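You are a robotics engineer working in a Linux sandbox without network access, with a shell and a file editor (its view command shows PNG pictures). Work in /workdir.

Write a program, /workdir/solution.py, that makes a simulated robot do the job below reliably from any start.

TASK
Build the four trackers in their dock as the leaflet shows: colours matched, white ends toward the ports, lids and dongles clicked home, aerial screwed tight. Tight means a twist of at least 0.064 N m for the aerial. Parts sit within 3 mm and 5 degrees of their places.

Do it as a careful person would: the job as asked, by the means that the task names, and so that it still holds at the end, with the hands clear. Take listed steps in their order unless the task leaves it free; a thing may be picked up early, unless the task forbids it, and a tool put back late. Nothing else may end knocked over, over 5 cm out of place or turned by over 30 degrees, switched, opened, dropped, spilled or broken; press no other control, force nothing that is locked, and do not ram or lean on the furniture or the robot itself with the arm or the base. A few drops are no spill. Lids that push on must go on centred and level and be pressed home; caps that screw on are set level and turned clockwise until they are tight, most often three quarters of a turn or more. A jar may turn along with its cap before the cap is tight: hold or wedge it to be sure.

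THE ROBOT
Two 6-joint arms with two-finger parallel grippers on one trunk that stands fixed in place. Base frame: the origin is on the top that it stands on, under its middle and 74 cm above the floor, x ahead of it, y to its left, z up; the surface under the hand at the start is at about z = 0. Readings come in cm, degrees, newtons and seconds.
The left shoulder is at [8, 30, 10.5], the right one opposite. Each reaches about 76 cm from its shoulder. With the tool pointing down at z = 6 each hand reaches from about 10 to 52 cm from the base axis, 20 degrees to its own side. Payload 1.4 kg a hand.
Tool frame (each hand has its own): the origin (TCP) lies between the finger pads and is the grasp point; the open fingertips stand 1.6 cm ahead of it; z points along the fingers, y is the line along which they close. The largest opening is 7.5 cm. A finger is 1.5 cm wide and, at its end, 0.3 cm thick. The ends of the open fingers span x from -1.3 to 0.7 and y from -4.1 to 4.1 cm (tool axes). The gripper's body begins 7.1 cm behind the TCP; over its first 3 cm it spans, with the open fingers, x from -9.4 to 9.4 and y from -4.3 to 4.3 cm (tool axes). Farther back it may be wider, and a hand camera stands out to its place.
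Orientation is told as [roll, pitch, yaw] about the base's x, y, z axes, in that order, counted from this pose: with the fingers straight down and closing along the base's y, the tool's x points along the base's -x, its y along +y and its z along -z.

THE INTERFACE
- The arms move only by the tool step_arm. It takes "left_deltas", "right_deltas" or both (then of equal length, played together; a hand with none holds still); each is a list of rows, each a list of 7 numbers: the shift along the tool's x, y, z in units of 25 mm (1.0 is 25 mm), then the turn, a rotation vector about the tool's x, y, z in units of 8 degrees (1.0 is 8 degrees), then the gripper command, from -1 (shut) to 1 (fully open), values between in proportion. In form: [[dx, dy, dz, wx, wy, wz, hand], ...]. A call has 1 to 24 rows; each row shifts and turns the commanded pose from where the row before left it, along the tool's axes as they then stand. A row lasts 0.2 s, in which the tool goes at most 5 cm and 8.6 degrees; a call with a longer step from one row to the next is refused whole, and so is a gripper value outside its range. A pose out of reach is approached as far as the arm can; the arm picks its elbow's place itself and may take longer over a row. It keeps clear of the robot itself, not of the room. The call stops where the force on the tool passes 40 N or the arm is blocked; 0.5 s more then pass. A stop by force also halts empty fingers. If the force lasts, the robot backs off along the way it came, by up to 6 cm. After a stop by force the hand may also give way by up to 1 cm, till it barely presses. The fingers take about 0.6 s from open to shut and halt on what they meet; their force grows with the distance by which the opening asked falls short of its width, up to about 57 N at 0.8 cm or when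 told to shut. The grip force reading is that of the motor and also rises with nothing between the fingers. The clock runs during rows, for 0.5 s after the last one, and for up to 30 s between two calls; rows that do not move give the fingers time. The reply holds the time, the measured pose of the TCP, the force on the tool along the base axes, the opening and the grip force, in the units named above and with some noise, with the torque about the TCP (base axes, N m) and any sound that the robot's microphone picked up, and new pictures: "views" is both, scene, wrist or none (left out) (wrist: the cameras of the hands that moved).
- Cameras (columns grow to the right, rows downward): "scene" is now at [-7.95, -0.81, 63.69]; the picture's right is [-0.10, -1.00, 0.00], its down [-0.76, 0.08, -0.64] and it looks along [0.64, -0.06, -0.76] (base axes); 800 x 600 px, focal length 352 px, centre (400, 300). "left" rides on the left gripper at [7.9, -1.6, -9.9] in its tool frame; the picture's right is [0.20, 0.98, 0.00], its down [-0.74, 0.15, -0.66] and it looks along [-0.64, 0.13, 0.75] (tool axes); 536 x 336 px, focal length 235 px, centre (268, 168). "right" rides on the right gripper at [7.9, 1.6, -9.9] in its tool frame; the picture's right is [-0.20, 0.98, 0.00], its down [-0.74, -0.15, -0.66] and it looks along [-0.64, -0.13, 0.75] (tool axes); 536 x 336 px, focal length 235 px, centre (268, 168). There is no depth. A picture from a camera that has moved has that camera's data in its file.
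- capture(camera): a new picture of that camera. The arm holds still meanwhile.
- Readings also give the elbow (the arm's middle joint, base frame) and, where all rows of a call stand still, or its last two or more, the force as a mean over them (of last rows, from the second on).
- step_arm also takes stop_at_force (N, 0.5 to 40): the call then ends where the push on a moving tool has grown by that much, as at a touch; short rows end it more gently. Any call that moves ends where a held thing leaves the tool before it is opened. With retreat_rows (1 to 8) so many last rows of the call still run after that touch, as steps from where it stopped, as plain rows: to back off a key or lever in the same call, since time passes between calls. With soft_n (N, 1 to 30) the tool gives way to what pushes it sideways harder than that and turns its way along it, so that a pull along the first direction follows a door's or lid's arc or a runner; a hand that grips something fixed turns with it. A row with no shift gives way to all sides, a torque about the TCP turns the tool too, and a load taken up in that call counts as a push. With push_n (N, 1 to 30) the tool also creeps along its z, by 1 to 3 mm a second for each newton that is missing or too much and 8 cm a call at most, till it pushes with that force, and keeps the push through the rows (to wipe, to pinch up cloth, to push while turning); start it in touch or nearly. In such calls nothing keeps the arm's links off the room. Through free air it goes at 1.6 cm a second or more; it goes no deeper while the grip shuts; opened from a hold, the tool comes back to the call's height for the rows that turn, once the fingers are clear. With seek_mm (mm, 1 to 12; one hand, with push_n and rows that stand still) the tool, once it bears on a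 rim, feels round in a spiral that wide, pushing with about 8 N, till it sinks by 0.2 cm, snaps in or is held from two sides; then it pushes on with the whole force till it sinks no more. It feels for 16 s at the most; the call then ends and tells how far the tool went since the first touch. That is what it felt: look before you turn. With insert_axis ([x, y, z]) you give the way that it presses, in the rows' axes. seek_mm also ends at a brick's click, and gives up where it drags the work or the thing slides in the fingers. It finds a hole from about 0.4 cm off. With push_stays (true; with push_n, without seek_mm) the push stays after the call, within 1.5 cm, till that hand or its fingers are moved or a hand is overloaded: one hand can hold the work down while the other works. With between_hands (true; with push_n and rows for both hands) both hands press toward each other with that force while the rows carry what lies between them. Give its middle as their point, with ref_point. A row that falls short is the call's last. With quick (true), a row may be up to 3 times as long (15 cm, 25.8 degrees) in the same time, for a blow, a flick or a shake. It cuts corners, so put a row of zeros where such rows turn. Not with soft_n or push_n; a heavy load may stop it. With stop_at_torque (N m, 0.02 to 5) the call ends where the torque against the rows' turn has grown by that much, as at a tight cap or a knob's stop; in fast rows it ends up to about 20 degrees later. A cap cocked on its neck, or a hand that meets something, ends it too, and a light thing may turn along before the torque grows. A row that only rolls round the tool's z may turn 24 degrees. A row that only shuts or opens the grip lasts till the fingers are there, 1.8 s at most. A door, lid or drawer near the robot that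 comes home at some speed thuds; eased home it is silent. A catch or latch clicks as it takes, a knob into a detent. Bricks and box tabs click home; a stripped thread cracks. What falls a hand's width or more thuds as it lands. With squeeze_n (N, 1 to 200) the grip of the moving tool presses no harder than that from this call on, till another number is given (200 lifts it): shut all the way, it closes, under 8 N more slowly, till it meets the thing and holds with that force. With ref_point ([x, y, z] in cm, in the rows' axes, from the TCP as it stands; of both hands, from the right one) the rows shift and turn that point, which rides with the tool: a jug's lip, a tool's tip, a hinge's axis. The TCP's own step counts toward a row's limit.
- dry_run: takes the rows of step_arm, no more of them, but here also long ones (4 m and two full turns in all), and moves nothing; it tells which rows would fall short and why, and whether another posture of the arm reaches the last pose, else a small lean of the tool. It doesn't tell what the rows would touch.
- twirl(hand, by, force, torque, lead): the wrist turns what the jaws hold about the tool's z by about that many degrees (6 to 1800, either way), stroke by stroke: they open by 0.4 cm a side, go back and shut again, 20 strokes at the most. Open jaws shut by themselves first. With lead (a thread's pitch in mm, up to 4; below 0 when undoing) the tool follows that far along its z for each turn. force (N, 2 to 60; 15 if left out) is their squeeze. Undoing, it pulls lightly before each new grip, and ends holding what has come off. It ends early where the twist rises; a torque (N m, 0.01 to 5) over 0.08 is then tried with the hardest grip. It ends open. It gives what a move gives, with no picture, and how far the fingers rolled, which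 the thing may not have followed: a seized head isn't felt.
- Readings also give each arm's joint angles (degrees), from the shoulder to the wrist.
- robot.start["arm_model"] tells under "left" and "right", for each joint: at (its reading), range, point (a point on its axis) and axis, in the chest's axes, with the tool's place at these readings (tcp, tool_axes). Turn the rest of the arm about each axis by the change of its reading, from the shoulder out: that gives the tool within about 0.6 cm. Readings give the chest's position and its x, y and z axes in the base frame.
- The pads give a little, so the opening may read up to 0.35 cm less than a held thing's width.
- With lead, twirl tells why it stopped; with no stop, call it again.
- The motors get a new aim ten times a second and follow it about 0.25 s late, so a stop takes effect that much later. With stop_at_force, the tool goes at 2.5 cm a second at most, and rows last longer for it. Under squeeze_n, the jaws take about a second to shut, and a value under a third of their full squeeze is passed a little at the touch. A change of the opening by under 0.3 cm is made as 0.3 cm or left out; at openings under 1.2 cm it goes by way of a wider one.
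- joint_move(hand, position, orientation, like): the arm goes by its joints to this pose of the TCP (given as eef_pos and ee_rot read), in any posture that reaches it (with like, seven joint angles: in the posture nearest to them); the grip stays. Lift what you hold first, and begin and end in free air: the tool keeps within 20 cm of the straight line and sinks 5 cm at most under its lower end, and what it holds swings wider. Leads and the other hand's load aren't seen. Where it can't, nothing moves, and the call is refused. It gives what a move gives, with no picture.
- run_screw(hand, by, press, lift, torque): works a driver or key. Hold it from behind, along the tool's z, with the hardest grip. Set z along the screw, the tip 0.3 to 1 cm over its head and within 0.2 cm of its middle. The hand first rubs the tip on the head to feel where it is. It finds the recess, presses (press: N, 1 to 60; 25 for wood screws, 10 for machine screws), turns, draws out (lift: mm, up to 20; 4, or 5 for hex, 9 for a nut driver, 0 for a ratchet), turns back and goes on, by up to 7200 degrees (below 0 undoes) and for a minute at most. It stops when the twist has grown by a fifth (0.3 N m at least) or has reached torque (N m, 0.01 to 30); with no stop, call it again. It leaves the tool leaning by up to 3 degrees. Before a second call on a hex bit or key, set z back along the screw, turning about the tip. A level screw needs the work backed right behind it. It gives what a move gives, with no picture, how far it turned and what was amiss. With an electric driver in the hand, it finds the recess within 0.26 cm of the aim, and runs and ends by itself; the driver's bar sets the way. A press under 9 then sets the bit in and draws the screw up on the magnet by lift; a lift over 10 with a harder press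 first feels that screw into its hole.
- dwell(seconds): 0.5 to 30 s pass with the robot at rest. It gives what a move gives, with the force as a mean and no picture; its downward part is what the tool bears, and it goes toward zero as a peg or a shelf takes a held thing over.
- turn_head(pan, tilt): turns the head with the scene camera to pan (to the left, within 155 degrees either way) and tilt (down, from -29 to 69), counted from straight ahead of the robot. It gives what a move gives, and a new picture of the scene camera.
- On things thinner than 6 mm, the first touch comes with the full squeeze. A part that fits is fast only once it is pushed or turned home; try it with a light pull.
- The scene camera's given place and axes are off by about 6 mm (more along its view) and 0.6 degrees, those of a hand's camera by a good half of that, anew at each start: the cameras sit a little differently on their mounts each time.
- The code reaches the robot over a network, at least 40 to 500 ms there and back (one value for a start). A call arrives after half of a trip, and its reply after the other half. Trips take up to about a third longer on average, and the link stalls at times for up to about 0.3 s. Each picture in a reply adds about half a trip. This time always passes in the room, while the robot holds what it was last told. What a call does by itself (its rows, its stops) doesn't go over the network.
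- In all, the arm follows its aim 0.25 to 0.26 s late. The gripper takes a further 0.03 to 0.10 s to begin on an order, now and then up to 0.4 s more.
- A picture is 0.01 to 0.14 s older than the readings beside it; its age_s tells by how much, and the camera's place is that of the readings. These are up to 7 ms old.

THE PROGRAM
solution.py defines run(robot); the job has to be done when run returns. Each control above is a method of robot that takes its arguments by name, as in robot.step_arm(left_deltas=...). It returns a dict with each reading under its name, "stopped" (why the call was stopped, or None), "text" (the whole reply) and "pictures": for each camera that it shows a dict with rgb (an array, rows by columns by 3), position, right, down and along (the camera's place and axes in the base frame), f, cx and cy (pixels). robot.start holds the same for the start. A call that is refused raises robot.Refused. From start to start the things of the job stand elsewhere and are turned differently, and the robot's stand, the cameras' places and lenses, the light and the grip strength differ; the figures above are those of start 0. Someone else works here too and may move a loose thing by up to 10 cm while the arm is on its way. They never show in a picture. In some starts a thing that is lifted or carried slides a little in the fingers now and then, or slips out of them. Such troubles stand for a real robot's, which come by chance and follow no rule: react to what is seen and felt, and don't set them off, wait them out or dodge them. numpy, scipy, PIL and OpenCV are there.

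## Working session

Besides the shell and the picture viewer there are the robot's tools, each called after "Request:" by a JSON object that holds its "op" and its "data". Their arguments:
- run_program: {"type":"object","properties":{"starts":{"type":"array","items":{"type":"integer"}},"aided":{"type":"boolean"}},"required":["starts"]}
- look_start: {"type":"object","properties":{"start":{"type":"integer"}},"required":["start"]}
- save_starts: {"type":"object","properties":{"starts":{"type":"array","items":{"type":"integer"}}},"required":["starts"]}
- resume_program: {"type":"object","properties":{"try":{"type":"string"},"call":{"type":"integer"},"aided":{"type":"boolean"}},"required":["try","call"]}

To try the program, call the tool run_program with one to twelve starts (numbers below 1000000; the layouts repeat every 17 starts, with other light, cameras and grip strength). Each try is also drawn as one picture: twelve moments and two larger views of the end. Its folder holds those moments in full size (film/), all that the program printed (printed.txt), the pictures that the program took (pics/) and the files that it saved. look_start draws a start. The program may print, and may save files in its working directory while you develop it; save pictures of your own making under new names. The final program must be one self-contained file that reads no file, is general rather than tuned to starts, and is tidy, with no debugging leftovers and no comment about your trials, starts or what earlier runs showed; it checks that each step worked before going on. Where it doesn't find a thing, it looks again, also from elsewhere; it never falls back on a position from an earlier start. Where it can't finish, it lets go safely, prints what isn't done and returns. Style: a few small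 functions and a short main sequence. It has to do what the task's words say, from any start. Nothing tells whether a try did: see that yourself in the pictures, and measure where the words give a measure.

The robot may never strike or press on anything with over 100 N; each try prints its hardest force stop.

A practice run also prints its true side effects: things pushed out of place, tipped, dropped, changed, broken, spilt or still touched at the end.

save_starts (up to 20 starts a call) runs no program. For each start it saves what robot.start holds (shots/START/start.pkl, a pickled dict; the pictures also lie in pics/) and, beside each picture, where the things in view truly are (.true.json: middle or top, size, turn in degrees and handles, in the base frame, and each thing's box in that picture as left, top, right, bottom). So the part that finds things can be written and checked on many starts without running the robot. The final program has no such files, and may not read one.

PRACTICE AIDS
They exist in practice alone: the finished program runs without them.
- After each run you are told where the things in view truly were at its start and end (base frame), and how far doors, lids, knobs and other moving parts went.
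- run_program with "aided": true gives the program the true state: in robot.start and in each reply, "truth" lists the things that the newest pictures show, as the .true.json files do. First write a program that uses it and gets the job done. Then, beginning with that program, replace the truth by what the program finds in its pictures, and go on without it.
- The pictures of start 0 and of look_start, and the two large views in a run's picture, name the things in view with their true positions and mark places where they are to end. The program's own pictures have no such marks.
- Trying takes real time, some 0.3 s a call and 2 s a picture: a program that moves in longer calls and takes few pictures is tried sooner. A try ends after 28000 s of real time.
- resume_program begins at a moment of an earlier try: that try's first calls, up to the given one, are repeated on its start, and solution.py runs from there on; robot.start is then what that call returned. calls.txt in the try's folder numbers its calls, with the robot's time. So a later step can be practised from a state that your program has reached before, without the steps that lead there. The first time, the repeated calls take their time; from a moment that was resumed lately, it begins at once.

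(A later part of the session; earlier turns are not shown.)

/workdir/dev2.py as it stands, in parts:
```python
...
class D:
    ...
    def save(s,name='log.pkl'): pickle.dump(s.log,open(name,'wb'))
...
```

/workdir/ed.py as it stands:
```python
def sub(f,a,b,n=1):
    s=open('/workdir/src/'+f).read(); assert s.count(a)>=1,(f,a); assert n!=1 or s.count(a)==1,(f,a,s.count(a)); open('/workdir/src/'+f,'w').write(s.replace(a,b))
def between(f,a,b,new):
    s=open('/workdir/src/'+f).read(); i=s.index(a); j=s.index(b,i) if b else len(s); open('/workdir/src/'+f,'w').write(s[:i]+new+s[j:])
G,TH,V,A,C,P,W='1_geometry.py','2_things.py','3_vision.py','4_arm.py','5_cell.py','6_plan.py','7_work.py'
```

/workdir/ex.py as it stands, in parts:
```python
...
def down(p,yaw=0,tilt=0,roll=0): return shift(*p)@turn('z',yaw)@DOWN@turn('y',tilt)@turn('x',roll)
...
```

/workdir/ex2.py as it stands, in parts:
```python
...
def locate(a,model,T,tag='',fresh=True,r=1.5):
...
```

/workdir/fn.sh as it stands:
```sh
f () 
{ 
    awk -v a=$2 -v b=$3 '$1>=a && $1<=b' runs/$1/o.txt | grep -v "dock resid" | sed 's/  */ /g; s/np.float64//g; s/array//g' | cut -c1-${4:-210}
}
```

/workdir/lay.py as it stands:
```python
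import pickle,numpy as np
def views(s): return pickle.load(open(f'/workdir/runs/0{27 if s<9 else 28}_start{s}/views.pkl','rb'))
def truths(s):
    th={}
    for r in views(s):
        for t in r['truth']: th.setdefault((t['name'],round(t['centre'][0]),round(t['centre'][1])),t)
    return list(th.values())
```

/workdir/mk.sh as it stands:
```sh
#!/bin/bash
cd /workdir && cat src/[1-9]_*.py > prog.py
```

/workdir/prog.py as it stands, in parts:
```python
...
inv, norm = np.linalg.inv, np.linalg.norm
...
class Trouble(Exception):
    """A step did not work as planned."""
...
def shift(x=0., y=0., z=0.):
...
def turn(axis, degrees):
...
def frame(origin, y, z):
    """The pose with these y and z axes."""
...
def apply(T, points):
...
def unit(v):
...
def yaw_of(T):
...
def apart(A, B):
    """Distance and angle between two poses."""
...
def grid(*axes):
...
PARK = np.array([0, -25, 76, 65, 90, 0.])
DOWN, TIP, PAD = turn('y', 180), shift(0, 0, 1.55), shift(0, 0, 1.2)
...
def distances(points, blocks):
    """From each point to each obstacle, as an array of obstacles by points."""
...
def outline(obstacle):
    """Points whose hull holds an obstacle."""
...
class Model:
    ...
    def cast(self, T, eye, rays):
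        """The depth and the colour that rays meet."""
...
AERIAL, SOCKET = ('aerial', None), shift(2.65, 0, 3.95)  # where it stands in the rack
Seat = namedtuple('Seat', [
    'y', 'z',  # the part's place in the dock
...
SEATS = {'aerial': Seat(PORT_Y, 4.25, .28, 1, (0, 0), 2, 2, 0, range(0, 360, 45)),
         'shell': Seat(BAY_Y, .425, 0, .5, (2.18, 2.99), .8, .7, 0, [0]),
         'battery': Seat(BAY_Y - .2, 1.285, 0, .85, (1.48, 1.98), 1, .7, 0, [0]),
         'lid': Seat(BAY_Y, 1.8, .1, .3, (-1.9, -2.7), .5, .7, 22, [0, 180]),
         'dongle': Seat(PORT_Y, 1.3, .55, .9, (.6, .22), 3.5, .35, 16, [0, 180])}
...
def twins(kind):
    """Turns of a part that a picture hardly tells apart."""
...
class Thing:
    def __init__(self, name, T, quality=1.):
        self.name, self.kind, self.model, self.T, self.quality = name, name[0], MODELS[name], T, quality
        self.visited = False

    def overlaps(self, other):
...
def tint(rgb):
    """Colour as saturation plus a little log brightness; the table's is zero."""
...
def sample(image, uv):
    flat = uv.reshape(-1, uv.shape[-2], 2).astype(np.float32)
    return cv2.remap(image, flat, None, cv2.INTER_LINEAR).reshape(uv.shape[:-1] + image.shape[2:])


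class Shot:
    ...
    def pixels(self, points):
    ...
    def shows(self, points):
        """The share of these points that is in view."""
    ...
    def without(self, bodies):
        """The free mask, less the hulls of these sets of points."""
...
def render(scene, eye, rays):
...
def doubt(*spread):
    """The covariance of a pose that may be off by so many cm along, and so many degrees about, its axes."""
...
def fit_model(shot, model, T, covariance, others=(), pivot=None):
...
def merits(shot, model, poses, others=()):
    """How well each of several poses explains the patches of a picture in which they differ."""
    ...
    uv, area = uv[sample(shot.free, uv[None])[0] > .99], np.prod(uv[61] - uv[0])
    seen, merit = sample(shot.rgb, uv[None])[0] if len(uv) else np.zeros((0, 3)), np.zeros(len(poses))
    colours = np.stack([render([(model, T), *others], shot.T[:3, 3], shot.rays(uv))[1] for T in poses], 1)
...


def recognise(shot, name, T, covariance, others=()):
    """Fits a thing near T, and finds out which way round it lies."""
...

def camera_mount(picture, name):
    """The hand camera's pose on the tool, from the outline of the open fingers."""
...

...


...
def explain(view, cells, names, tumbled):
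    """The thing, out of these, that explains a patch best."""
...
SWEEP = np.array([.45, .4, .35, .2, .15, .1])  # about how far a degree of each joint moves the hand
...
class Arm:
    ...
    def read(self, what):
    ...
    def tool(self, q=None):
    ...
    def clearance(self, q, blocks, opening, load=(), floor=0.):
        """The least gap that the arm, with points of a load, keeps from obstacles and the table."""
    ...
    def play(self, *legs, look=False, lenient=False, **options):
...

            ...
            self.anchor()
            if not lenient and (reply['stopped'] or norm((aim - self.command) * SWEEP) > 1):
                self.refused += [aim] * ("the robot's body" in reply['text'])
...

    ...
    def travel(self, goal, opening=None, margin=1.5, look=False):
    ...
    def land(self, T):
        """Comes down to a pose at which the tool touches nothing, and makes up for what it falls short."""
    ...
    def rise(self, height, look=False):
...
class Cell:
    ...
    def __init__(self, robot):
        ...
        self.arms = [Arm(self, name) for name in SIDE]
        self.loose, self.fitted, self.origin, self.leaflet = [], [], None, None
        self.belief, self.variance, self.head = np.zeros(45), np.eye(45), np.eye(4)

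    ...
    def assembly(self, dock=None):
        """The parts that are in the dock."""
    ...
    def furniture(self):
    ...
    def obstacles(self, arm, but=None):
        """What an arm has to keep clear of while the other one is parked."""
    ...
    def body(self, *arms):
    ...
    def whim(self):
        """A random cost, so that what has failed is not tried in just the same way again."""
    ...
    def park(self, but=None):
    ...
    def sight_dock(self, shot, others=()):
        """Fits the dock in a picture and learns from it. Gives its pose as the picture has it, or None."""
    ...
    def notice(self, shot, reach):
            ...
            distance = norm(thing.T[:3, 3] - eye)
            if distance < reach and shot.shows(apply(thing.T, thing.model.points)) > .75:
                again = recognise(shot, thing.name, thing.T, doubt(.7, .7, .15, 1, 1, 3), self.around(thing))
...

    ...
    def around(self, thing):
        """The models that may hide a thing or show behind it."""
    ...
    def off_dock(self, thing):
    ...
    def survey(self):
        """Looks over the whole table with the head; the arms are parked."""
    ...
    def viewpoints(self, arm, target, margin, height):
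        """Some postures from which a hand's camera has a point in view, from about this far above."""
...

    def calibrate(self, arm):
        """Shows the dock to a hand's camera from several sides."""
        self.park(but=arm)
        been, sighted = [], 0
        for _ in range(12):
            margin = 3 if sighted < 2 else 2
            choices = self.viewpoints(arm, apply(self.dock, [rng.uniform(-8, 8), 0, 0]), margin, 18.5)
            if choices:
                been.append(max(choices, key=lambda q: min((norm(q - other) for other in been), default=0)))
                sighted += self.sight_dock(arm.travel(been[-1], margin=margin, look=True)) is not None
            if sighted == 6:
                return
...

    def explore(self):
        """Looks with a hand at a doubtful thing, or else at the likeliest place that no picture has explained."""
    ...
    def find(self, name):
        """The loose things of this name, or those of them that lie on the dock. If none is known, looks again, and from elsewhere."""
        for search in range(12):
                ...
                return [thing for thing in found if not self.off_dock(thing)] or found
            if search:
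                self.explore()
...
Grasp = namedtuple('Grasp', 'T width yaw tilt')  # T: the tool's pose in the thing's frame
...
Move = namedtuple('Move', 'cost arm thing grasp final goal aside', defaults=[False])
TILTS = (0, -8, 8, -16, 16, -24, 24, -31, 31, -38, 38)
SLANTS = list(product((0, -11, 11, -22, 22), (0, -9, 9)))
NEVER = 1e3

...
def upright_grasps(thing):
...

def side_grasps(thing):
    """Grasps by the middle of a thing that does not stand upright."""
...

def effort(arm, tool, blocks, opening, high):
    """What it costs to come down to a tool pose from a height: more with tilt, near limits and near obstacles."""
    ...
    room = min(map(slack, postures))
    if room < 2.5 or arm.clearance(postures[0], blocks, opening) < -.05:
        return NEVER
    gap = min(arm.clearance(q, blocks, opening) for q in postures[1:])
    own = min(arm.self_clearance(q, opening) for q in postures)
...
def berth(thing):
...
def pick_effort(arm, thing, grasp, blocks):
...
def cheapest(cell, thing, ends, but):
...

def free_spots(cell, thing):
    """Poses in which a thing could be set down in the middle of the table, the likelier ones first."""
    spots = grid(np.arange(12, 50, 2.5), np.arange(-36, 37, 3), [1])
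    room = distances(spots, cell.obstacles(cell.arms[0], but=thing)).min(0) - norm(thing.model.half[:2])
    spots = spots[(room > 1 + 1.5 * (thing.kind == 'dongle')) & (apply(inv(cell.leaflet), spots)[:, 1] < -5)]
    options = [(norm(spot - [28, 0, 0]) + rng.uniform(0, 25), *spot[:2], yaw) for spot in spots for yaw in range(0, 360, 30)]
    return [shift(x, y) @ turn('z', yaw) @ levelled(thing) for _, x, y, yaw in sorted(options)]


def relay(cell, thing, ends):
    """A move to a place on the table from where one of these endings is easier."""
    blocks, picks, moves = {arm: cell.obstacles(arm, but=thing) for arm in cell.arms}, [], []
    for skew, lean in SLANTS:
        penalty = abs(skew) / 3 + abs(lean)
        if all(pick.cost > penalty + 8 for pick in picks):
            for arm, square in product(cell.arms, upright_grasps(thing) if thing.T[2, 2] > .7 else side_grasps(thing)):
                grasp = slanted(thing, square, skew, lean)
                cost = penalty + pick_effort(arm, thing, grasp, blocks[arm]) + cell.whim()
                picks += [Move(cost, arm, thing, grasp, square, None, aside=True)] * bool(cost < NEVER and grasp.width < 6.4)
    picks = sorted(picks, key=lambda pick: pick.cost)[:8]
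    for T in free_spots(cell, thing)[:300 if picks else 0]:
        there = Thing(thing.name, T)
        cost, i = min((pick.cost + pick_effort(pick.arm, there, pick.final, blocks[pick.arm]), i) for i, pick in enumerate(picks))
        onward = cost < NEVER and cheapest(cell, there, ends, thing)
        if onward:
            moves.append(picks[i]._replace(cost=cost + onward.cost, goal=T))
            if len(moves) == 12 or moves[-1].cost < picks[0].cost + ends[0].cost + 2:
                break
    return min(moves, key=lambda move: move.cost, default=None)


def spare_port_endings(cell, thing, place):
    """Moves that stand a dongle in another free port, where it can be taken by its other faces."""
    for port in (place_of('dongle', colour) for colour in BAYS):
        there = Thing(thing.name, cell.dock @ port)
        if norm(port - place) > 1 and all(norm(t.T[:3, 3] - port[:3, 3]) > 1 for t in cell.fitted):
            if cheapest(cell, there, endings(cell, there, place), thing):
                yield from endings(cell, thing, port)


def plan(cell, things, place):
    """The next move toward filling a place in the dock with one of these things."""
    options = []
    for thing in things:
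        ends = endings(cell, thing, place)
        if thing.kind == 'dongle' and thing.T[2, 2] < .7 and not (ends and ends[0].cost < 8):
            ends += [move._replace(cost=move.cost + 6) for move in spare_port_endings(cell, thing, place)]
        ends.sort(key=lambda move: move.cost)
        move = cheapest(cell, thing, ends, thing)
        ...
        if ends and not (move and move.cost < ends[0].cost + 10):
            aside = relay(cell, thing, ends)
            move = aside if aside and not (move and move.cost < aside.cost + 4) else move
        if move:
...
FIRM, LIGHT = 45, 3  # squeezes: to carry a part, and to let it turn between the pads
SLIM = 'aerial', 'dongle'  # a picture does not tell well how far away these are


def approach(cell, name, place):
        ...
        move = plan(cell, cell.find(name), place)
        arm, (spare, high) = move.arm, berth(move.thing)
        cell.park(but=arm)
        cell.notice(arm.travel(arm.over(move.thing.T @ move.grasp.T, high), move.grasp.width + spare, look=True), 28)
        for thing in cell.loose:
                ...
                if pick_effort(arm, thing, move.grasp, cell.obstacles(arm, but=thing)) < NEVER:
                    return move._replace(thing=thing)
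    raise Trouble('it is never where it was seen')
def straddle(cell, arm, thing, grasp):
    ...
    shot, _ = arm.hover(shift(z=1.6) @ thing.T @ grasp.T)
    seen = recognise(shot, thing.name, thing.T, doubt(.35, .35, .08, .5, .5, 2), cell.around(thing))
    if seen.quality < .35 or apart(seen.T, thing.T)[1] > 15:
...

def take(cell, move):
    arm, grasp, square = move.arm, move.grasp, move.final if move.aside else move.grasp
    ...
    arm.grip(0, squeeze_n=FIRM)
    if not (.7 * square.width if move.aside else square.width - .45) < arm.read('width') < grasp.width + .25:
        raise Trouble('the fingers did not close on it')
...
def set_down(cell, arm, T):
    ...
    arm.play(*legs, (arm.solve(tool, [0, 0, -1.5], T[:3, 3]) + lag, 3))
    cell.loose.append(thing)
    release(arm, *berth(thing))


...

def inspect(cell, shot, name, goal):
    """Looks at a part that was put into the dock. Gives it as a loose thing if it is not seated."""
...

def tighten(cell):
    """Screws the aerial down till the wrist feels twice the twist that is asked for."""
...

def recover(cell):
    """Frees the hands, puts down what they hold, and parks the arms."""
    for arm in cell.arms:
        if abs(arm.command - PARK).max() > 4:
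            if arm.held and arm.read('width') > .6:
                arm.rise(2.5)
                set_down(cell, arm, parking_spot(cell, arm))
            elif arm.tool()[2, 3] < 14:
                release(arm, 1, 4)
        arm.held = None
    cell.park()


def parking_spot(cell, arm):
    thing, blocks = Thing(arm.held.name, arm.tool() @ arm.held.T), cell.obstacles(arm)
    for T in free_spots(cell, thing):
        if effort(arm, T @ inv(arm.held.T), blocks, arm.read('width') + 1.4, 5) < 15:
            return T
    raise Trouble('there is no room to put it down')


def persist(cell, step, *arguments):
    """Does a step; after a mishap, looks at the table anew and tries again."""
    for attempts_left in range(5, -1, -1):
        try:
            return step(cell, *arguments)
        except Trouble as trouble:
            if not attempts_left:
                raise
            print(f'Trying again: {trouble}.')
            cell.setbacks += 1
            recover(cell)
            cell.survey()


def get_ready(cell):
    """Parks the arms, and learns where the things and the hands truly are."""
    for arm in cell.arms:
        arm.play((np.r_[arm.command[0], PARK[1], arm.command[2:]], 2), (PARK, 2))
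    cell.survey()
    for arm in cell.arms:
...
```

View /workdir/v/a.png

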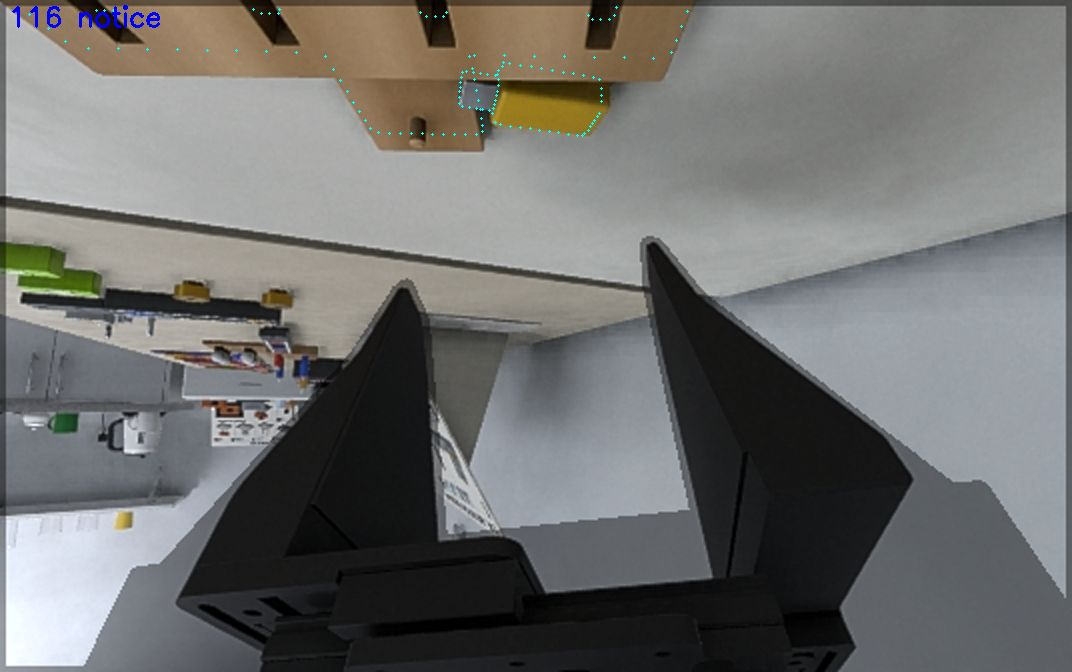

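```bash
cd /workdir; . ./fn.sh; f 044_start224 29 46 200; f 044_start224 85 108 200 | cut -c1-170;  f 044_start224 252 300 200 | cut -c1-170
```

```text
 29 107 survey 18 dock mm [3.7, 1.2, 0.0] deg [0.0, 0.0, 1.0] bat:0.88 rshe:0.81 gshe:0.81 lid:0.97 bat:0.76 bat:0.76 lid:0.96 bat:0.75 lid:0.93 lid:0.88 ydon:0.84 gdon:0.83 rac:0.83 bdon:0.76 yshe:0.
 29 107 === install ('aerial', None) 0.0 real 61s
 29 107 plan 4.1s right ('aerial', None) [ 66.1 -36. 4.9] q0.66 yaw 0 tilt -38 -38 cost 14.1 [0. 4.4]
 30 122 notice im1 gone [] new []
 31 124 straddle q0.64 mm [1.3, -0.1, 0.5] deg [0.1, -0.1, 0.0] im2
 33 127 straddle moved mm [1.3, -0.1, 0.5] deg [0.1, -0.1, 0.0] no truth landed mm [0.6, 0.5, 0.4] deg [-0.0, -0.4, -0.2]
 35 130 took w 1.48 of 1.52 41.9
 36 134 > step_arm stopped in row 17 (right hand): the held thing left the tool; the commanded pose is now the measured one ['stopped in row 17 (right hand): the held thing left the tool; the commande
 37 135 !! install the right arm stopped: stopped in row 17 (right hand): the held thing left the tool; the commanded pose is now the measured one
 37 135 PRINT Trying again: the right arm stopped: stopped in row 17 (right hand): the held thing left the tool; the commanded pose is now the measured one.
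 37 135 recover
 43 151 survey 18 dock mm [3.7, 1.3, 0.0] deg [0.0, 0.0, 1.0] bat:0.84 rshe:0.82 gshe:0.82 bat:0.78 aer:0.97 lid:0.97 bat:0.76 lid:0.96 bat:0.76 lid:0.92 lid:0.88 ydon:0.83 gdon:0.81 rac:0.81 bdon:0.7
 43 151 === install ('aerial', None) 0.0 real 90s
 43 151 plan 0.5s right ('aerial', None) [40.7 -6. 4.8] q0.97 yaw 315 tilt -8 -8 cost 1.4 [0. 4.4]
 44 165 notice im3 gone [] new []
 45 168 straddle q0.45 mm [0.3, -0.2, -0.0] deg [-0.0, 0.1, -0.1] im4
 85 349 INSPECT ('shell', 'red') ok TRUE off [0.9, -0.1, 0.8] yaw 0 tilt 0
 85 349 === install ('shell', 'yellow') -3.5 real 171s
 85 349 plan 1.6s left ('shell', 'yellow') [-12.2 0.4 0.9] q0.71 yaw 270 tilt 38 38 cost 28.9 ASIDE SLANT [19.5 18. ]
 85 349 wander 0.2s [[75.0, 52.0, 36.0, 78.0, 74.0, -50.0], [74.0, -6.0, 65.0, 72.0, 72.0, -30.0], [137.0, -28.0, 67.0, 85.0, 94.0, 15.0], [149.0, 20.0, 76.0, 71.0, 103.0
 87 362 notice im17 gone [] new []
 88 364 straddle q0.59 mm [0.1, -0.4, -0.1] deg [-0.0, -0.0, -0.0] im18
 94 371 straddle moved mm [0.1, -0.4, -0.1] deg [-0.0, -0.0, -0.0] true-est [-0.5, -0.1, 0.6] yaw -127/-127 tilt 0 landed mm [0.3, -0.4, 0.3] deg [0.4, -0.0, 0.0]
 96 374 > step_arm stopped in row 4 (left hand): the held thing left the tool; the commanded pose is now the measured one ['stopped in row 4 (left hand): the held thing l
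 97 375 !! take the left arm stopped: stopped in row 4 (left hand): the held thing left the tool; the commanded pose is now the measured one
 97 375 !! install the left arm stopped: stopped in row 4 (left hand): the held thing left the tool; the commanded pose is now the measured one
 97 375 PRINT Trying again: the left arm stopped: stopped in row 4 (left hand): the held thing left the tool; the commanded pose is now the measured one.
 97 375 recover
 100 378 wander 0.4s [[145.0, 34.0, 80.0, 85.0, 124.0, -52.0], [162.0, 24.0, 94.0, 77.0, 113.0, -30.0], [134.0, -19.0, 104.0, 82.0, 102.0, -17.0], [117.0, -29.0, 107.0, 7
 107 400 survey 16 dock mm [3.6, 1.3, 0.0] deg [0.0, 0.0, 1.0] bat:0.87 gshe:0.83 bat:0.78 lid:0.97 bat:0.76 lid:0.95 bat:0.74 lid:0.93 lid:0.88 gdon:0.84 rac:0.83 ydon:0
 107 400 === install ('shell', 'yellow') -3.5 real 199s
 107 400 plan 2.4s right ('shell', 'yellow') [-11.7 0.6 0.9] q0.71 yaw 0 tilt 16 16 cost 56.7 ASIDE SLANT [ 34.5 -21. ]
 107 400 wander 2.2s [[0.0, -25.0, 76.0, 65.0, 90.0, 0.0], [121.0, -35.0, 86.0, 57.0, 82.0, 7.0], [138.0, -33.0, 89.0, 44.0, 89.0, 1.0], [152.0, -8.0, 90.0, 31.0, 89.0, -
 252 819 INSPECT ('shell', 'blue') ok TRUE off [-0.3, 1.5, 0.8] yaw 0 tilt 0
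 252 819 === install ('battery', None) -10.5 real 409s
 252 819 plan 1.1s right ('battery', None) [13.9 4.6 0.5] q0.74 yaw 270 tilt 0 0 cost 0.0 [-10.5 -2.4]
 254 827 notice im64 gone [] new []
 255 829 straddle q0.65 mm [1.0, -1.9, 0.2] deg [-0.0, -0.0, -0.2] im65
 257 832 straddle moved mm [1.0, -1.9, 0.2] deg [-0.0, -0.0, -0.2] true-est [1.5, -3.1, 2.5] yaw 57/57 tilt 0 landed mm [0.9, -2.5, 0.2] deg [0.3, 0.7, 0.5]
 259 836 > step_arm stopped in row 4 (right hand): the held thing left the tool; the commanded pose is now the measured one ['stopped in row 4 (right hand): the held thin
 260 837 !! take the right arm stopped: stopped in row 4 (right hand): the held thing left the tool; the commanded pose is now the measured one
 260 837 !! install the right arm stopped: stopped in row 4 (right hand): the held thing left the tool; the commanded pose is now the measured one
 260 837 PRINT Trying again: the right arm stopped: stopped in row 4 (right hand): the held thing left the tool; the commanded pose is now the measured one.
 260 837 recover
 269 857 survey 13 dock mm [3.0, 1.9, 0.0] deg [0.0, 0.0, 0.9] bat:0.87 lid:0.97 bat:0.77 bat:0.77 bat:0.76 lid:0.95 lid:0.94 lid:0.90 ydon:0.87 gdon:0.85 rac:0.82 bdon:0
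 269 857 === install ('battery', None) -10.5 real 434s
 269 857 plan 0.8s right ('battery', None) [14.1 5.1 0.7] q0.77 yaw 90 tilt 0 0 cost 0.2 [-10.5 -2.4]
 270 874 notice im66 gone [] new []
 271 877 straddle q0.77 mm [0.6, -1.3, -0.1] deg [-0.0, 0.0, -0.4] im67
 272 879 straddle moved mm [0.6, -1.3, -0.1] deg [-0.0, 0.0, -0.4] true-est [1.4, -3.3, 1.2] yaw 56/56 tilt 0 landed mm [0.8, 0.2, -1.1] deg [0.2, -0.2, 0.1]
 274 882 took w 2.91 of 2.96 44.9
 275 885 sight 0.79 mm [-0.0, 0.0, -0.2] deg [0.1, 0.1, -0.1] true-est in dock [0.6, -0.3, 1.9] tilt 0/0 im68 
 276 887 sight 0.57 mm [0.1, -0.2, 0.2] deg [-0.1, -0.0, 0.0] true-est in dock [-0.2, -0.0, 1.6] tilt 0/0 im69 
 277 890 sight 0.59 mm [0.0, 0.0, 0.0] deg [-0.0, 0.0, -0.0] true-est in dock [0.1, -0.7, 1.7] tilt 0/0 im70 
 279 901 feel_in True mm [-1.1, 0.5, -1.7] deg [0.4, 0.0, -0.1]
 282 905 INSPECT ('battery', None) ok TRUE off [-0.0, -0.2, 0.1] yaw 0 tilt 0
 282 905 === install ('battery', None) -3.5 real 454s
 282 905 plan 0.9s right ('battery', None) [19.8 8.3 0.6] q0.87 yaw 0 tilt 0 0 cost 0.3 [-3.5 -2.4]
 283 909 notice im71 gone [] new []
 284 912 straddle q0.81 mm [-2.1, 0.1, 0.0] deg [-0.0, 0.0, -0.4] im72
 286 915 straddle moved mm [-2.1, 0.1, 0.0] deg [-0.0, 0.0, -0.4] true-est [1.0, -4.2, 1.3] yaw 153/153 tilt 0 landed mm [0.7, 0.2, -0.9] deg [0.1, -0.1, 0.1]
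 288 917 took w 3.90 of 3.96 44.7
 289 919 > step_arm stopped in row 7 (right hand): the held thing left the tool; the commanded pose is now the measured one ['stopped in row 7 (right hand): the held thin
 290 920 !! install the right arm stopped: stopped in row 7 (right hand): the held thing left the tool; the commanded pose is now the measured one
 290 920 PRINT Trying again: the right arm stopped: stopped in row 7 (right hand): the held thing left the tool; the commanded pose is now the measured one.
 290 920 recover
 299 941 survey 12 dock mm [3.1, 1.9, 0.0] deg [0.0, 0.0, 0.9] bat:0.88 lid:0.98 bat:0.78 bat:0.77 lid:0.96 lid:0.94 lid:0.90 ydon:0.88 gdon:0.82 rac:0.81 bdon:0.76 rdon:
 299 941 === install ('battery', None) -3.5 real 477s
 299 941 plan 0.6s right ('battery', None) [20.3 4.6 0.7] q0.78 yaw 270 tilt -8 -8 cost 1.1 [-3.5 -2.4]
 300 955 notice im73 gone [] new []
```

```bash
cd /workdir; cat > t7.py <<'E'
from tp3 import *
import lay
np.set_printoptions(precision=2,suppress=True)
for s in (3,7):
    c=FCell(s); R=[t for t in c.loose if t.kind=='rack'][0]
    for t in c.loose:
        if t is not R and norm(t.T[:3,3]-R.T[:3,3])<10: print(s,t.name,t.T[:3,3],'in rack',(inv(R.T)@t.T)[:3].round(2).tolist())
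    print('rack yaw',yaw_of(R.T),'base in rack',apply(inv(R.T),[6,-30,0]))
    print([t for t in lay.truths(s) if 'holder' in t['name'] or ('dongle' in t['name'] and t['centre'][0]>60)])
E
python3 t7.py; ls shots | tr '\n' ' '
```

```text
3 ('dongle', 'yellow') [ 66.6 -32.4   0.7] in rack [[-0.96, -0.0, 0.29, 0.85], [0.29, 0.0, 0.96, 2.45], [-0.0, 1.0, -0.0, -0.18]]
3 ('aerial', None) [ 66.7 -36.6   4.9] in rack [[0.01, -1.0, -0.0, 2.33], [1.0, 0.01, 0.0, -1.47], [-0.0, -0.0, 1.0, 4.03]]
rack yaw -19.293001817026564 base in rack [-57.14 -15.31  -0.86]
[{'name': 'yellow dongle', 'centre': [66.6, -32.4, 0.7], 'size': [1.8, 1.2, 4.4], 'yaw': 144.0, 'tilt': 93, 'foot_top_z': [0.0, 1.5]}]
7 ('aerial', None) [ 59.6 -40.4   4.9] in rack [[-0.01, -1.0, 0.0, 1.51], [1.0, -0.01, 0.01, -1.06], [-0.01, 0.0, 1.0, 3.94]]
rack yaw -47.30953011819415 base in rack [-42.49 -33.45  -0.53]
[{'name': 'yellow dongle', 'centre': [65.1, -25.3, 0.6], 'size': [1.8, 1.2, 4.4], 'yaw': 102.0, 'tilt': 90, 'foot_top_z': [0.0, 1.2]}]
0 1 10 100 101 102 103 104 105 106 107 108 109 11 110 111 112 113 114 115 116 117 118 119 12 13 14 15 16 2 3 4 5 6 7 8 9 
```

```bash
cd /workdir; cat > t8.py <<'E'
from tg import *
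import glob,os
def contrast(s,T,half):
    facing=unit(s.T[:3,3]-T[:3,3])@T[:3,2]
    P=apply(T,grid(np.linspace(-.9,.9,19),np.linspace(-1.1,.5,17),[np.sign(facing)*half[2]]))
    l=np.float32(np.log(sample(s.rgb,s.pixels(P)[None])[0].mean(1)+.1)).reshape(19,17)
    return facing,s.shows(P),l.std(),(l-cv2.GaussianBlur(l,(0,0),3)).std()
R={}; ims=[]
for f in sorted(glob.glob('runs/04[1-4]_*/sh/*.pkl')):
    run=f.split('/')[1]; i=int(os.path.basename(f)[:3])
    tag,d,k=pickle.load(open(f,'rb'))
    if tag!='straddle' or k['name'][0] not in('battery','lid'): continue
    tag,s,k=load(run,i); t=recognise(s,k['name'],k['T'],k['cov']); c=contrast(s,t.T,t.model.half)
    R.setdefault(k['name'][0],[]).append((round(float(c[3]),3),round(float(c[2]),3),round(float(c[0]),2),round(float(c[1]),2),run[:3]+run[-3:],i,show(s,[(t.model,t.T)],2,50)))
for k,v in R.items():
    v.sort(key=lambda x:x[0]); print(k,len(v),[x[:6] for x in v[:6]],'median',v[len(v)//2][:2]); ims+=[x[6] for x in v[:4]]
save(ims,'v/a.png',4)
E
OMP_NUM_THREADS=1 python3 t8.py
```

```text
battery 21 [(0.016, 0.02, 0.79, 1.0, '044224', 74), (0.245, 0.287, 0.96, 1.0, '044236', 60), (0.255, 0.292, 0.78, 1.0, '044236', 76), (0.256, 0.308, 0.85, 1.0, '044236', 71), (0.258, 0.301, 0.77, 1.0, '044236', 36), (0.259, 0.298, 0.78, 1.0, '044226', 44)] median (0.313, 0.365)
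lid 13 [(0.169, 0.265, 0.65, 1.0, '044236', 99), (0.173, 0.248, 0.57, 1.0, '044224', 106), (0.18, 0.253, 0.71, 1.0, '044224', 101), (0.196, 0.303, 0.99, 1.0, '044226', 67), (0.209, 0.328, 0.84, 1.0, '044236', 84), (0.212, 0.337, 0.83, 1.0, '044236', 89)] median (0.218, 0.349)
```

View /workdir/v/a.png

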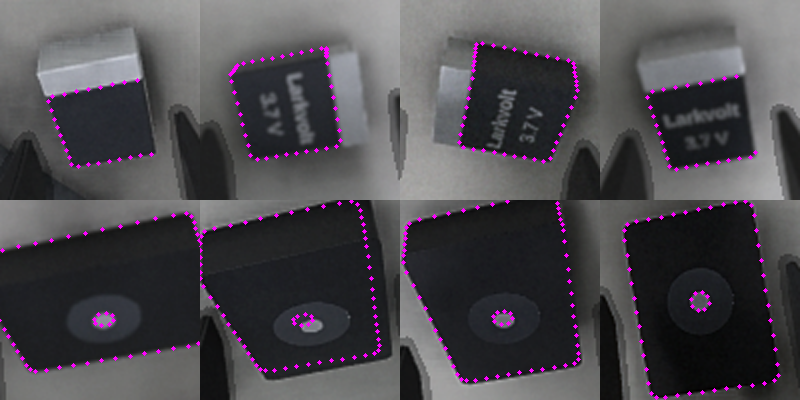

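```bash
cd /workdir; cp -r src src_044; cat > e1.py <<'E'
from ed import *
# --- things
sub(TH,"""        self.visited = False
""","""        self.visited = self.perched = False  # perched: it has fallen on top of something

    def upset(self):
        \"\"\"Tells if it has to be turned over before it can be fitted.\"\"\"
        return self.T[2, 2] < (-.7 if self.kind == 'dongle' else .7)

    def levelled(self):
        \"\"\"Its pose when set down at the origin on the face that is lowest now.\"\"\"
        up = self.T[2, :3]
        axis = np.eye(3)[abs(up).argmax()] * np.sign(up[abs(up).argmax()])
        return shift(z=abs(axis) @ self.model.half) @ inv(frame([0, 0, 0], np.roll(axis, 1), axis))
""")
# --- vision
sub(V,"""    flat = uv.reshape(-1, uv.shape[-2], 2).astype(np.float32)
    return cv2.remap""","""    if not uv.size:
        return np.zeros(uv.shape[:-1] + image.shape[2:])
    flat = uv.reshape(-1, uv.shape[-2], 2).astype(np.float32)
    return cv2.remap""")
sub(V,"sample(shot.rgb, uv[None])[0] if len(uv) else np.zeros((0, 3)), np.zeros","sample(shot.rgb, uv[None])[0], np.zeros")
sub(V,"""def camera_mount(picture, name):""",'''def right_way_up(shot, model, T):
    """Only a part's top bears print: above 0 if the face in view agrees with that, below 0 if not, 0 if neither shows."""
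    facing = unit(shot.T[:3, 3] - T[:3, 3]) @ T[:3, 2]
    points = apply(T, grid(np.linspace(-.9, .9, 19), np.linspace(-1.1, .5, 17), [np.sign(facing) * model.half[2]]))
    contrast = np.log(sample(shot.rgb, shot.pixels(points)[None])[0].mean(1) + .1).std()
    return facing * (min(contrast, .24) - .12) * (abs(facing) > .35 and shot.shows(points) > .95)


def camera_mount(picture, name):''')
s=open('src/'+V).read()
s+='''
# ---------------------------------------------------------------- Finding a fallen part, however it lies

FACES = np.array([np.eye(4), DOWN, *(turn(axis, angle) for axis in 'yx' for angle in (90, -90))])


def skin(model):
    """Points spread over a model's faces, the outward area that each stands for, and their tints."""
    step, patches = np.sqrt(model.half @ np.roll(model.half, 1)) / 5, []
    for R in FACES:
        half = abs(R[:2, :3]) @ model.half
        counts = np.ceil(2 * half / step)
        rays = unit(grid(*[(2 * np.arange(n) + 1 - n) / n * h for n, h in zip(counts, half)], [-1000]))
        depth, colour = model.cast(R, [0, 0, 1000], rays)
        points = apply(inv(R), [0, 0, 1000] + rays * depth[:, None])
        patches += [(p, R[2, :3] * np.prod(2 * half / counts), c) for p, c in zip(points[depth < 1e5], tint(.9 * colour[depth < 1e5]))]
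    return np.array(patches).transpose(1, 0, 2)


class Evidence:
    """Tells how much of what a known scene leaves unexplained in a picture a part would explain."""

    def __init__(self, shot, scene, model):
        self.shot, seen = shot, tint(shot.rgb[::2, ::2])
        depth, colour = render(scene, shot.T[:3, 3], shot.rays(2 * grid(*map(range, seen.shape[:2]))[:, ::-1]))
        misfit = lambda tints: np.minimum(norm(seen - tints, axis=2), .6) ** 2
        self.points, self.areas, tints = skin(model)
        tints, self.which = np.unique(tints, axis=0, return_inverse=True)
        unexplained = misfit(tint(.9 * colour).reshape(seen.shape))
        self.gains = np.float32(np.hstack([(unexplained - misfit(t)) * shot.free[::2, ::2] for t in tints]))
        self.depth = np.float32(depth.reshape(seen.shape[:2]))

    def gain(self, rotations, places):
        sights = self.points @ rotations.transpose(0, 2, 1) + places[:, None] - self.shot.T[:3, 3]
        distance, uv = norm(sights, axis=2), self.shot.pixels(sights + self.shot.T[:3, 3]) / 2
        area = np.maximum(-(self.areas @ rotations.transpose(0, 2, 1) * sights).sum(2), 0) / distance
        gains = sample(self.gains, uv + np.outer(self.which, [self.depth.shape[1], 0]))
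        return (gains * area * (distance < sample(self.depth, uv) + .4)).sum(1)


def search_pose(shots, scene, model, near):
    """Climbs by random steps from many first poses around a point to the pose that explains the pictures best."""
    views = [Evidence(shot, scene, model) for shot in shots]

    def merit(rotations, places):
        places[:, 2] = np.maximum(places[:, 2], abs(rotations[:, 2]) @ model.half - .4)
        tilt = np.arccos(abs(rotations[:, 2]).max(1).clip(0, 1))
        return sum(view.gain(rotations, places) for view in views) * (1 - .04 * np.minimum(tilt / .1, 1))

    def yawed(faces):
        return Rotation.from_rotvec(np.outer(rng.uniform(0, 2 * np.pi, len(faces)), [0, 0, 1])).as_matrix() @ FACES[faces, :3, :3]

    places = near * [1, 1, 0] + grid(*[np.arange(-15, 15.1, 1)] * 2, [1, 3.3, 5.6])
    places = places[np.argsort(-merit(yawed(rng.integers(0, 6, len(places))), places))[np.arange(72) % 5]]
    rotations, chains = yawed(np.arange(72) % 6), np.arange(72)
    for scale in np.geomspace(1, .05, 40):
        steps = scale * rng.normal(size=(len(chains), 12, 6)) * [.8, .8, .6, .25, .25, .5] * (np.arange(12) > 0)[:, None]
        steps[..., 3:5] *= (chains >= 36)[:, None, None]  # half of the chains stay level
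        turns = Rotation.from_rotvec(steps[..., 3:].reshape(-1, 3)).as_matrix().reshape(-1, 12, 3, 3)
        rotations, places = (turns @ rotations[:, None]).reshape(-1, 3, 3), (places[:, None] + steps[..., :3]).reshape(-1, 3)
        gains = merit(rotations, places).reshape(-1, 12)
        kept = np.argsort(-gains.max(1))[:72 if scale > .3 else 24]
        best = 12 * kept + gains[kept].argmax(1)
        rotations, places, chains = rotations[best], places[best], chains[kept]
    return frame(places[0], *rotations[0].T[1:]), gains.max() / len(shots) / np.prod(model.half) ** (2 / 3)


def fallen(shots, scene, name, near):
    """The part of this name that lies somewhere around a point, if the pictures show it."""
    model = MODELS[name]
    T, merit = search_pose(shots, scene, model, near)
    poses = [T @ twin for twin in twins(name[0])]
    T = poses[sum(merits(shot, model, poses, scene) for shot in shots).argmax()]
    if name[0] not in SLIM and sum(right_way_up(shot, model, T) for shot in shots) < 0:
        T = T @ DOWN
    if name == AERIAL and T[2, 2] < .7:
        T = frame(T[:3, 3], unit(np.cross([0, 0, 1], T[:3, 2])), T[:3, 2])
    thing = Thing(name, T, .7)
    level = thing.levelled()
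    lean = (T @ inv(level))[:3, 2]
    thing.perched = lean[2] < .98 or T[2, 3] > level[2, 3] + 1
    if not thing.perched:
        thing.T = shift(*T[:2, 3]) @ turn('z', yaw_of(T @ inv(level))) @ level
    return thing if merit > .2 else None

'''
open('src/'+V,'w').write(s)
sub(W,"SLIM = 'aerial', 'dongle'  # a picture does not tell well how far away these are\n","")
sub(TH,"Seat = namedtuple(","SLIM = 'aerial', 'dongle'\nSeat = namedtuple(")
# --- cell
sub(C,"self.loose, self.fitted, self.origin, self.leaflet = [], [], None, None","self.loose, self.fitted, self.origin, self.leaflet, self.focus = [], [], None, None, None")
sub(C,"""            if distance < reach and shot.shows(apply(thing.T, thing.model.points)) > .75:""",
"""            if distance < reach and not thing.perched and shot.shows(apply(thing.T, thing.model.points)) > .75 - .3 * (thing.kind == 'rack'):""")
sub(C,"""    def calibrate(self, arm):""",'''    def view_anew(self, arm, target, margin, height, been):
        """A hand's picture of a point, from a side unlike those that the hand has been at."""
        choices = self.viewpoints(arm, target, margin, height)
        if choices:
            self.park(but=arm)
            been.append(max(choices, key=lambda q: min((norm(q - other) for other in been), default=0)))
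            return arm.travel(been[-1], 7.5, margin, look=True)

    def calibrate(self, arm):''')
between(C,"""        self.park(but=arm)
        been, sighted = [], 0""","""            if sighted == 6:""","""        been, sighted = [], 0
        for _ in range(12):
            shot = self.view_anew(arm, apply(self.dock, [rng.uniform(-8, 8), 0, 0]), 3 if sighted < 2 else 2, 18.5, been)
            sighted += shot is not None and self.sight_dock(shot) is not None
""")
sub(C,"""    def explore(self):""",'''    def locate(self, lost):
        """Looks from three sides for a part that may have fallen or been knocked over near its last known place."""
        near, been, shots = lost.T[:3, 3] * [1, 1, 0], [], []
        for arm in sorted(self.arms, key=lambda arm: -arm.side * near[1]):
            shots = shots or [shot for _ in range(3) if (shot := self.view_anew(arm, near + [0, 0, 2], 3.5, 21, been))]
        known = [thing for thing in self.loose if thing is not lost]
        scene = [(DOCK, self.dock), *((t.model, t.T) for t in known + self.assembly() if norm(t.T[:3, 3] - near) < 28)]
        for shot in shots:
            shot.free = shot.without(self.body() + [outline(self.furniture()[1])])
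        if shots:
            thing = fallen(shots, scene, lost.name, near)
            self.loose = known + [thing] * bool(thing)

    def explore(self):''')
between(C,'''        """The loose things of this name, or those''',"""            if search:""",'''        """The loose things of this name, fallen ones before all. If none is known, looks again, and from elsewhere."""
        for search in range(12):
            found = [thing for thing in self.loose if thing.name == name]
            if found:
                return [thing for thing in found if thing.perched or thing.upset() or not self.off_dock(thing)][:1] or found
''')
E
python3 e1.py; grep -n "levelled" src/6_plan.py
```

```text
31:    foot = inv(levelled(thing))
135:def levelled(thing):
148:    return [shift(x, y) @ turn('z', yaw) @ levelled(thing) for _, x, y, yaw in sorted(options)]
```

```bash
cd /workdir; cat > e2.py <<'E'
from ed import *
sub(P,"SLANTS = list(product((0, -11, 11, -22, 22), (0, -9, 9)))\n","")
between(P,"def side_grasps(thing):","def effort(",'''def side_grasps(thing, tilts):
    """Grasps by the middle of a thing, or by the aerial's sleeve, whichever face it lies on."""
    foot, grasps = shift(z=-1.5 * (thing.kind == 'aerial')) @ inv(thing.levelled()), []
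    half = abs(foot[:3, :3].T) @ thing.model.half
    for yaw, tilt in product(range(0, 360, 90), tilts):
        tips = foot @ shift(z=max(.35 + .55 * abs(np.sin(np.radians(tilt))), half[2] - .2)) @ turn('z', yaw)
        grasps.append(Grasp(tips @ DOWN @ turn('y', tilt) @ inv(TIP), 2 * half[int(yaw % 180 == 0)], yaw, tilt))
    return [grasp for grasp in grasps if grasp.width < 6.4]


def slanted(thing, grasp, skew, lean, slide, lift):
    """A grasp turned about the vertical, leant along the way that it closes, and shifted; the fingers square the thing again."""
    tool, (a, b) = thing.T @ grasp.T, np.radians([abs(skew), abs(lean)])
    tips = shift(*apply(tool, TIP[:3, 3])) @ turn('z', np.degrees(np.arctan2(-tool[0, 1], tool[1, 1])))
    across = 2 * abs(inv(thing.T) @ tips @ turn('z', skew))[:3, 1] @ thing.model.half
    width = min(across, (grasp.width + (2.3 + 2 * abs(slide)) * np.sin(a)) / np.cos(a)) + np.sin(b)
    slant = tips @ turn('z', skew) @ shift(slide, 0, lift + np.sin(b) * width / 2) @ turn('x', lean) @ inv(tips)
    return grasp._replace(T=inv(thing.T) @ slant @ tool, width=width)


''')
sub(P,"""    if room < 2.5 or arm.clearance(postures[0], blocks, opening) < -.05:
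        return NEVER
""","""    if room < 2.5:
        return 2 * NEVER - room
    if (gap := arm.clearance(postures[0], blocks, opening)) < -.05:
        return NEVER - 200 * gap
""")
between(P,"def levelled(thing):","def spare_port_endings",'''def free_spots(cell, thing):
    """Places and headings in the middle of the table where a thing could be set down, the likelier ones first."""
    spots = grid(np.arange(12, 50, 2.5), np.arange(-36, 37, 3), [1])
    room = distances(spots, cell.obstacles(cell.arms[0], but=thing)).min(0) - norm(sorted(thing.model.half)[1:])
    spots = spots[(room > 1) & (apply(inv(cell.leaflet), spots)[:, 1] < -5)]
    options = [(norm(spot - [28, 0, 0]) + rng.uniform(0, 25), *spot[:2], yaw) for spot in spots for yaw in range(0, 360, 30)]
    return [shift(x, y) @ turn('z', yaw) for _, x, y, yaw in sorted(options)]


def lifts(cell, thing):
    """Picks that only lift a thing to put it down elsewhere. Where no square grasp is easy, the best ones are slanted at random."""
    blocks = {arm: cell.obstacles(arm, but=thing) for arm in cell.arms}

    def pick(arm, square, slant):
        grasp = slanted(thing, square, *slant)
        cost = abs(slant) @ [.25, .7, 3, 8] + pick_effort(arm, thing, grasp, blocks[arm]) + NEVER * (grasp.width > 6.4)
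        return Move(cost + cell.whim(), arm, thing, grasp, square, thing.levelled(), aside=True), slant

    squares = upright_grasps(thing) if thing.T[2, 2] > .7 else side_grasps(thing, TILTS)
    tried = [pick(arm, square, np.zeros(4)) for arm, square in product(cell.arms, squares)]
    for good_enough in range(8, 24, 2):
        if min(move.cost for move, _ in tried) > good_enough:
            tried += [pick(move.arm, move.final, np.clip(rng.normal(slant, [15, 5, .3, .1]), [-40, -14, -.7, 0], [40, 14, .7, .3]))
                      for move, slant in sorted(tried, key=lambda pair: pair[0].cost)[:60] for _ in range(5)]
    return [move for move, _ in tried if move.cost < NEVER]


def flips(cell, thing, but):
    """Picks that turn a thing a quarter nearer to upright: the hand leans one way to take it, the other way to put it down."""
    blocks, level, moves = {arm: cell.obstacles(arm, but) for arm in cell.arms}, thing.levelled(), []
    for arm, grasp in product(cell.arms, side_grasps(thing, (-40, 40, -45, 45, -50, 50))):
        rest = Thing(thing.name, turn('y', -90 * np.sign(grasp.tilt)) @ turn('z', -grasp.yaw) @ level).levelled()
        if rest[2, 2] > level[2, 2] + .5 and abs(rest[2, 1]) < .5:
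            cost = pick_effort(arm, thing, grasp, blocks[arm]) + cell.whim()
            moves += [Move(cost, arm, thing, grasp, grasp, rest, aside=True)] * bool(cost < NEVER)
    return moves


def set_aside(cell, thing, picks, onward, good_enough):
    """Joins one of these picks with a place on the table, from where `onward` gives the moves that could follow."""
    blocks, moves = {arm: cell.obstacles(arm, but=thing) for arm in cell.arms}, []
    picks = sorted(picks, key=lambda pick: pick.cost)[:8]
    for spot in free_spots(cell, thing)[:300 if picks else 0]:
        cost, i = min((pick.cost + pick_effort(pick.arm, Thing(thing.name, spot @ pick.goal), pick.final, blocks[pick.arm]), i)
                      for i, pick in enumerate(picks))
        if cost < NEVER and (cost := cost + onward(Thing(thing.name, spot @ picks[i].goal))) < NEVER:
            moves.append(picks[i]._replace(cost=cost, goal=spot @ picks[i].goal))
            if len(moves) == 12 or cost < picks[0].cost + good_enough:
                break
    return min(moves, key=lambda move: move.cost, default=None)


def rescue(cell, thing):
    """A move that lays a fallen thing on the table, turned further toward upright where that can be done."""
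    onward = lambda there: min((move.cost for move in flips(cell, there, thing)), default=NEVER) if there.upset() else 0
    return (set_aside(cell, thing, flips(cell, thing, thing) if thing.upset() else [], onward, 15)
            or set_aside(cell, thing, lifts(cell, thing), onward, 15))


''')
sub(P,"from where `onward` gives the moves that could follow.","from where `onward` gives the cost of going on.")
sub(P,"""    options = []
    for thing in things:
        ends = endings""","""    options = []
    for thing in things:
        if thing.perched or thing.upset():
            options.append((0, rescue(cell, thing), thing, []))
            continue
        ends = endings""")
sub(P,"""            aside = relay(cell, thing, ends)
""","""            onward = lambda there: getattr(cheapest(cell, there, ends, thing), 'cost', NEVER)
            aside = set_aside(cell, thing, lifts(cell, thing), onward, ends[0].cost + 2)
""")
# --- work
sub(W,"""        arm, (spare, high) = move.arm, berth(move.thing)
        cell.park(but=arm)
""","""        arm, (spare, high), cell.focus = move.arm, berth(move.thing), move.thing
        cell.park(but=arm)
""")
sub(W,"""                    return move._replace(thing=thing)""","""                    cell.focus = thing
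                    return move._replace(thing=thing)""")
between(W,"    seen = recognise(shot, thing.name, thing.T, doubt(.35","def take(",'''    height, tilt = (.3, 3) if thing.perched else (.08 + .004 * cell.off_dock(thing), .5)
    seen = recognise(shot, thing.name, thing.T, doubt(.35, .35, height, tilt, tilt, 2), cell.around(thing))
    if seen.quality < .35 or apart(seen.T, thing.T)[1] > 15:
        if not thing.perched:
            raise Trouble('it is not under the hand')
        seen = thing
    if thing.kind not in SLIM and not thing.perched and right_way_up(shot, seen.model, seen.T) < -.04:
        raise Trouble('it lies the other way up')
    arm.land(seen.T @ grasp.T)
    return seen.T


''')
sub(W,"(.7 * square.width if move.aside else square.width - .45)","(1.5 * min(move.thing.model.half) if move.aside else grasp.width - .45)")
sub(W,"""    cell.loose.append(thing)
    release(""","""    cell.loose.append(thing)
    cell.focus = thing
    release(""")
between(W,"def inspect(","def tighten",'''def seated(cell, shot, name, goal):
    """Tells if a picture shows a part sitting at its goal in the dock."""
    dock = cell.sight_dock(shot, [Thing(name, cell.dock @ goal)])
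    thing = Thing(name, (cell.dock if dock is None else dock) @ goal)
    T, agreed, _ = fit_model(shot, thing.model, thing.T, doubt(.15, .15, .15, 2, 2, 2), cell.around(thing))
    distance, angle = apart(T, thing.T)
    return not (agreed > .5 and (distance > .4 or angle > 5))


def install(cell, name, place):
    """Fetches a part and fits it, by way of other places where one grasp cannot do it."""
    for _ in range(10):
        move = approach(cell, name, place)
        take(cell, move)
        if move.aside:
            set_down(cell, move.arm, move.goal)
            continue
        if move.grasp.tilt != move.final.tilt:
            stand_up(cell, move)
        home = apart(move.goal, place)[0] < 1
        shot = insert(cell, move.arm, move.goal, click=home and SEATS[name[0]].push > 0)
        cell.focus = Thing(name, cell.dock @ move.goal)
        if not seated(cell, shot, name, move.goal):
            raise Trouble('it does not sit right')
        if home:
            cell.focus = None
            return cell.fitted.append(Thing(name, move.goal))
        cell.loose.append(cell.focus)
    raise Trouble('it does not get to its place')


''')
between(W,"def recover(cell):","def get_ready",'''def recover(cell):
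    """Frees the hands, puts down what they hold, and parks the arms."""
    for arm in cell.arms:
        if arm.held and arm.read('width') > .6:
            arm.rise(2.5)
            set_down(cell, arm, parking_spot(cell, arm))
        elif abs(arm.command - PARK).max() > 4:
            if arm.held:
                cell.focus, arm.held = Thing(arm.held.name, arm.tool() @ arm.held.T), None
            release(arm, 1.2 * (arm.read('width') > .6), max(1, 12 - arm.tool()[2, 3]))
    cell.park()


def parking_spot(cell, arm):
    thing, blocks = Thing(arm.held.name, arm.tool() @ arm.held.T), cell.obstacles(arm)
    for T in (spot @ thing.levelled() for spot in free_spots(cell, thing)):
        if effort(arm, T @ inv(arm.held.T), blocks, arm.read('width') + 1.4, 5) < 15:
            return T
    raise Trouble('there is no room to put it down')


def persist(cell, step, *arguments):
    """Does a step; after a mishap, looks for the part and at the table anew, and tries again."""
    for attempt in range(10):
        try:
            if attempt:
                recover(cell)
                if cell.focus:
                    cell.locate(cell.focus)
                    cell.focus = None
                    cell.park()
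                cell.survey()
            return step(cell, *arguments)
        except Trouble as trouble:
            if attempt == 9:
                raise
            print(f'Trying again: {trouble}.')
            cell.setbacks += 1


''')
sub(A,"""            if not lenient and (reply['stopped'] or norm((aim - self.command) * SWEEP) > 1):""",
"""            if 'left the tool' in reply['text']:
                raise Trouble('it has slipped from the fingers')
            if not lenient and (reply['stopped'] or norm((aim - self.command) * SWEEP) > 1):""")
E
python3 e2.py; ./mk.sh; export OMP_NUM_THREADS=1; python3 tp3.py 3 7 & python3 tp3.py 12 13 15; wait
```

```text
12 10s r0(0) | r0(0) r8(2) L0(0)+r0(0) L-16(2)+r0(0) | r0(0) r-16(2) r-24(7) L0(0)+r0(0) | r0(0) r0(0) r0(0) r-38(14) | r66>0(5) r-78>0(5) r66>0(5) r-90>0(7) |
3 21s r-38(14) | l-16(5) ~L-38(21)+r0(0) r-16(2) r0(0) | r0(0) r0(0) r-8(2) L8(5)+r0(0) | r0(0) r0(0) r-8(1) r-16(5) | r66>0(5) ~R-38(23)+r-66>0(5) r-90>0(7) r66>0(5) |
13 12s r0(0) | l0(3) r-8(1) l-8(3) r0(0) | r0(0) r0(0) r-8(2) l8(5) | r0(0) r0(0) r0(0) r-16(4) | r-66>0(11)+r16(29) R-8(6)+r66>0(5) r78>0(9) r66>0(5) |
15 10s r0(0) | r0(0) r0(0) r0(0) l-8(1) | r-8(1) r-16(3) r-24(6) l0(2) | r0(0) r0(0) r0(0) r-16(3) | r66>16(8) R-16(8)+r-66>0(5) r-57>0(8) r66>0(5) |
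7 13s r-24(6) | l-8(1) r8(5) r0(0) L8(1)+r0(0) | r0(0) r0(0) r8(1) r8(8) | r0(0) l0(0) r-8(1) r-16(2) | r-66>0(5) r78>0(6) R-31(15)+r78>0(6) r66>0(5) |
```

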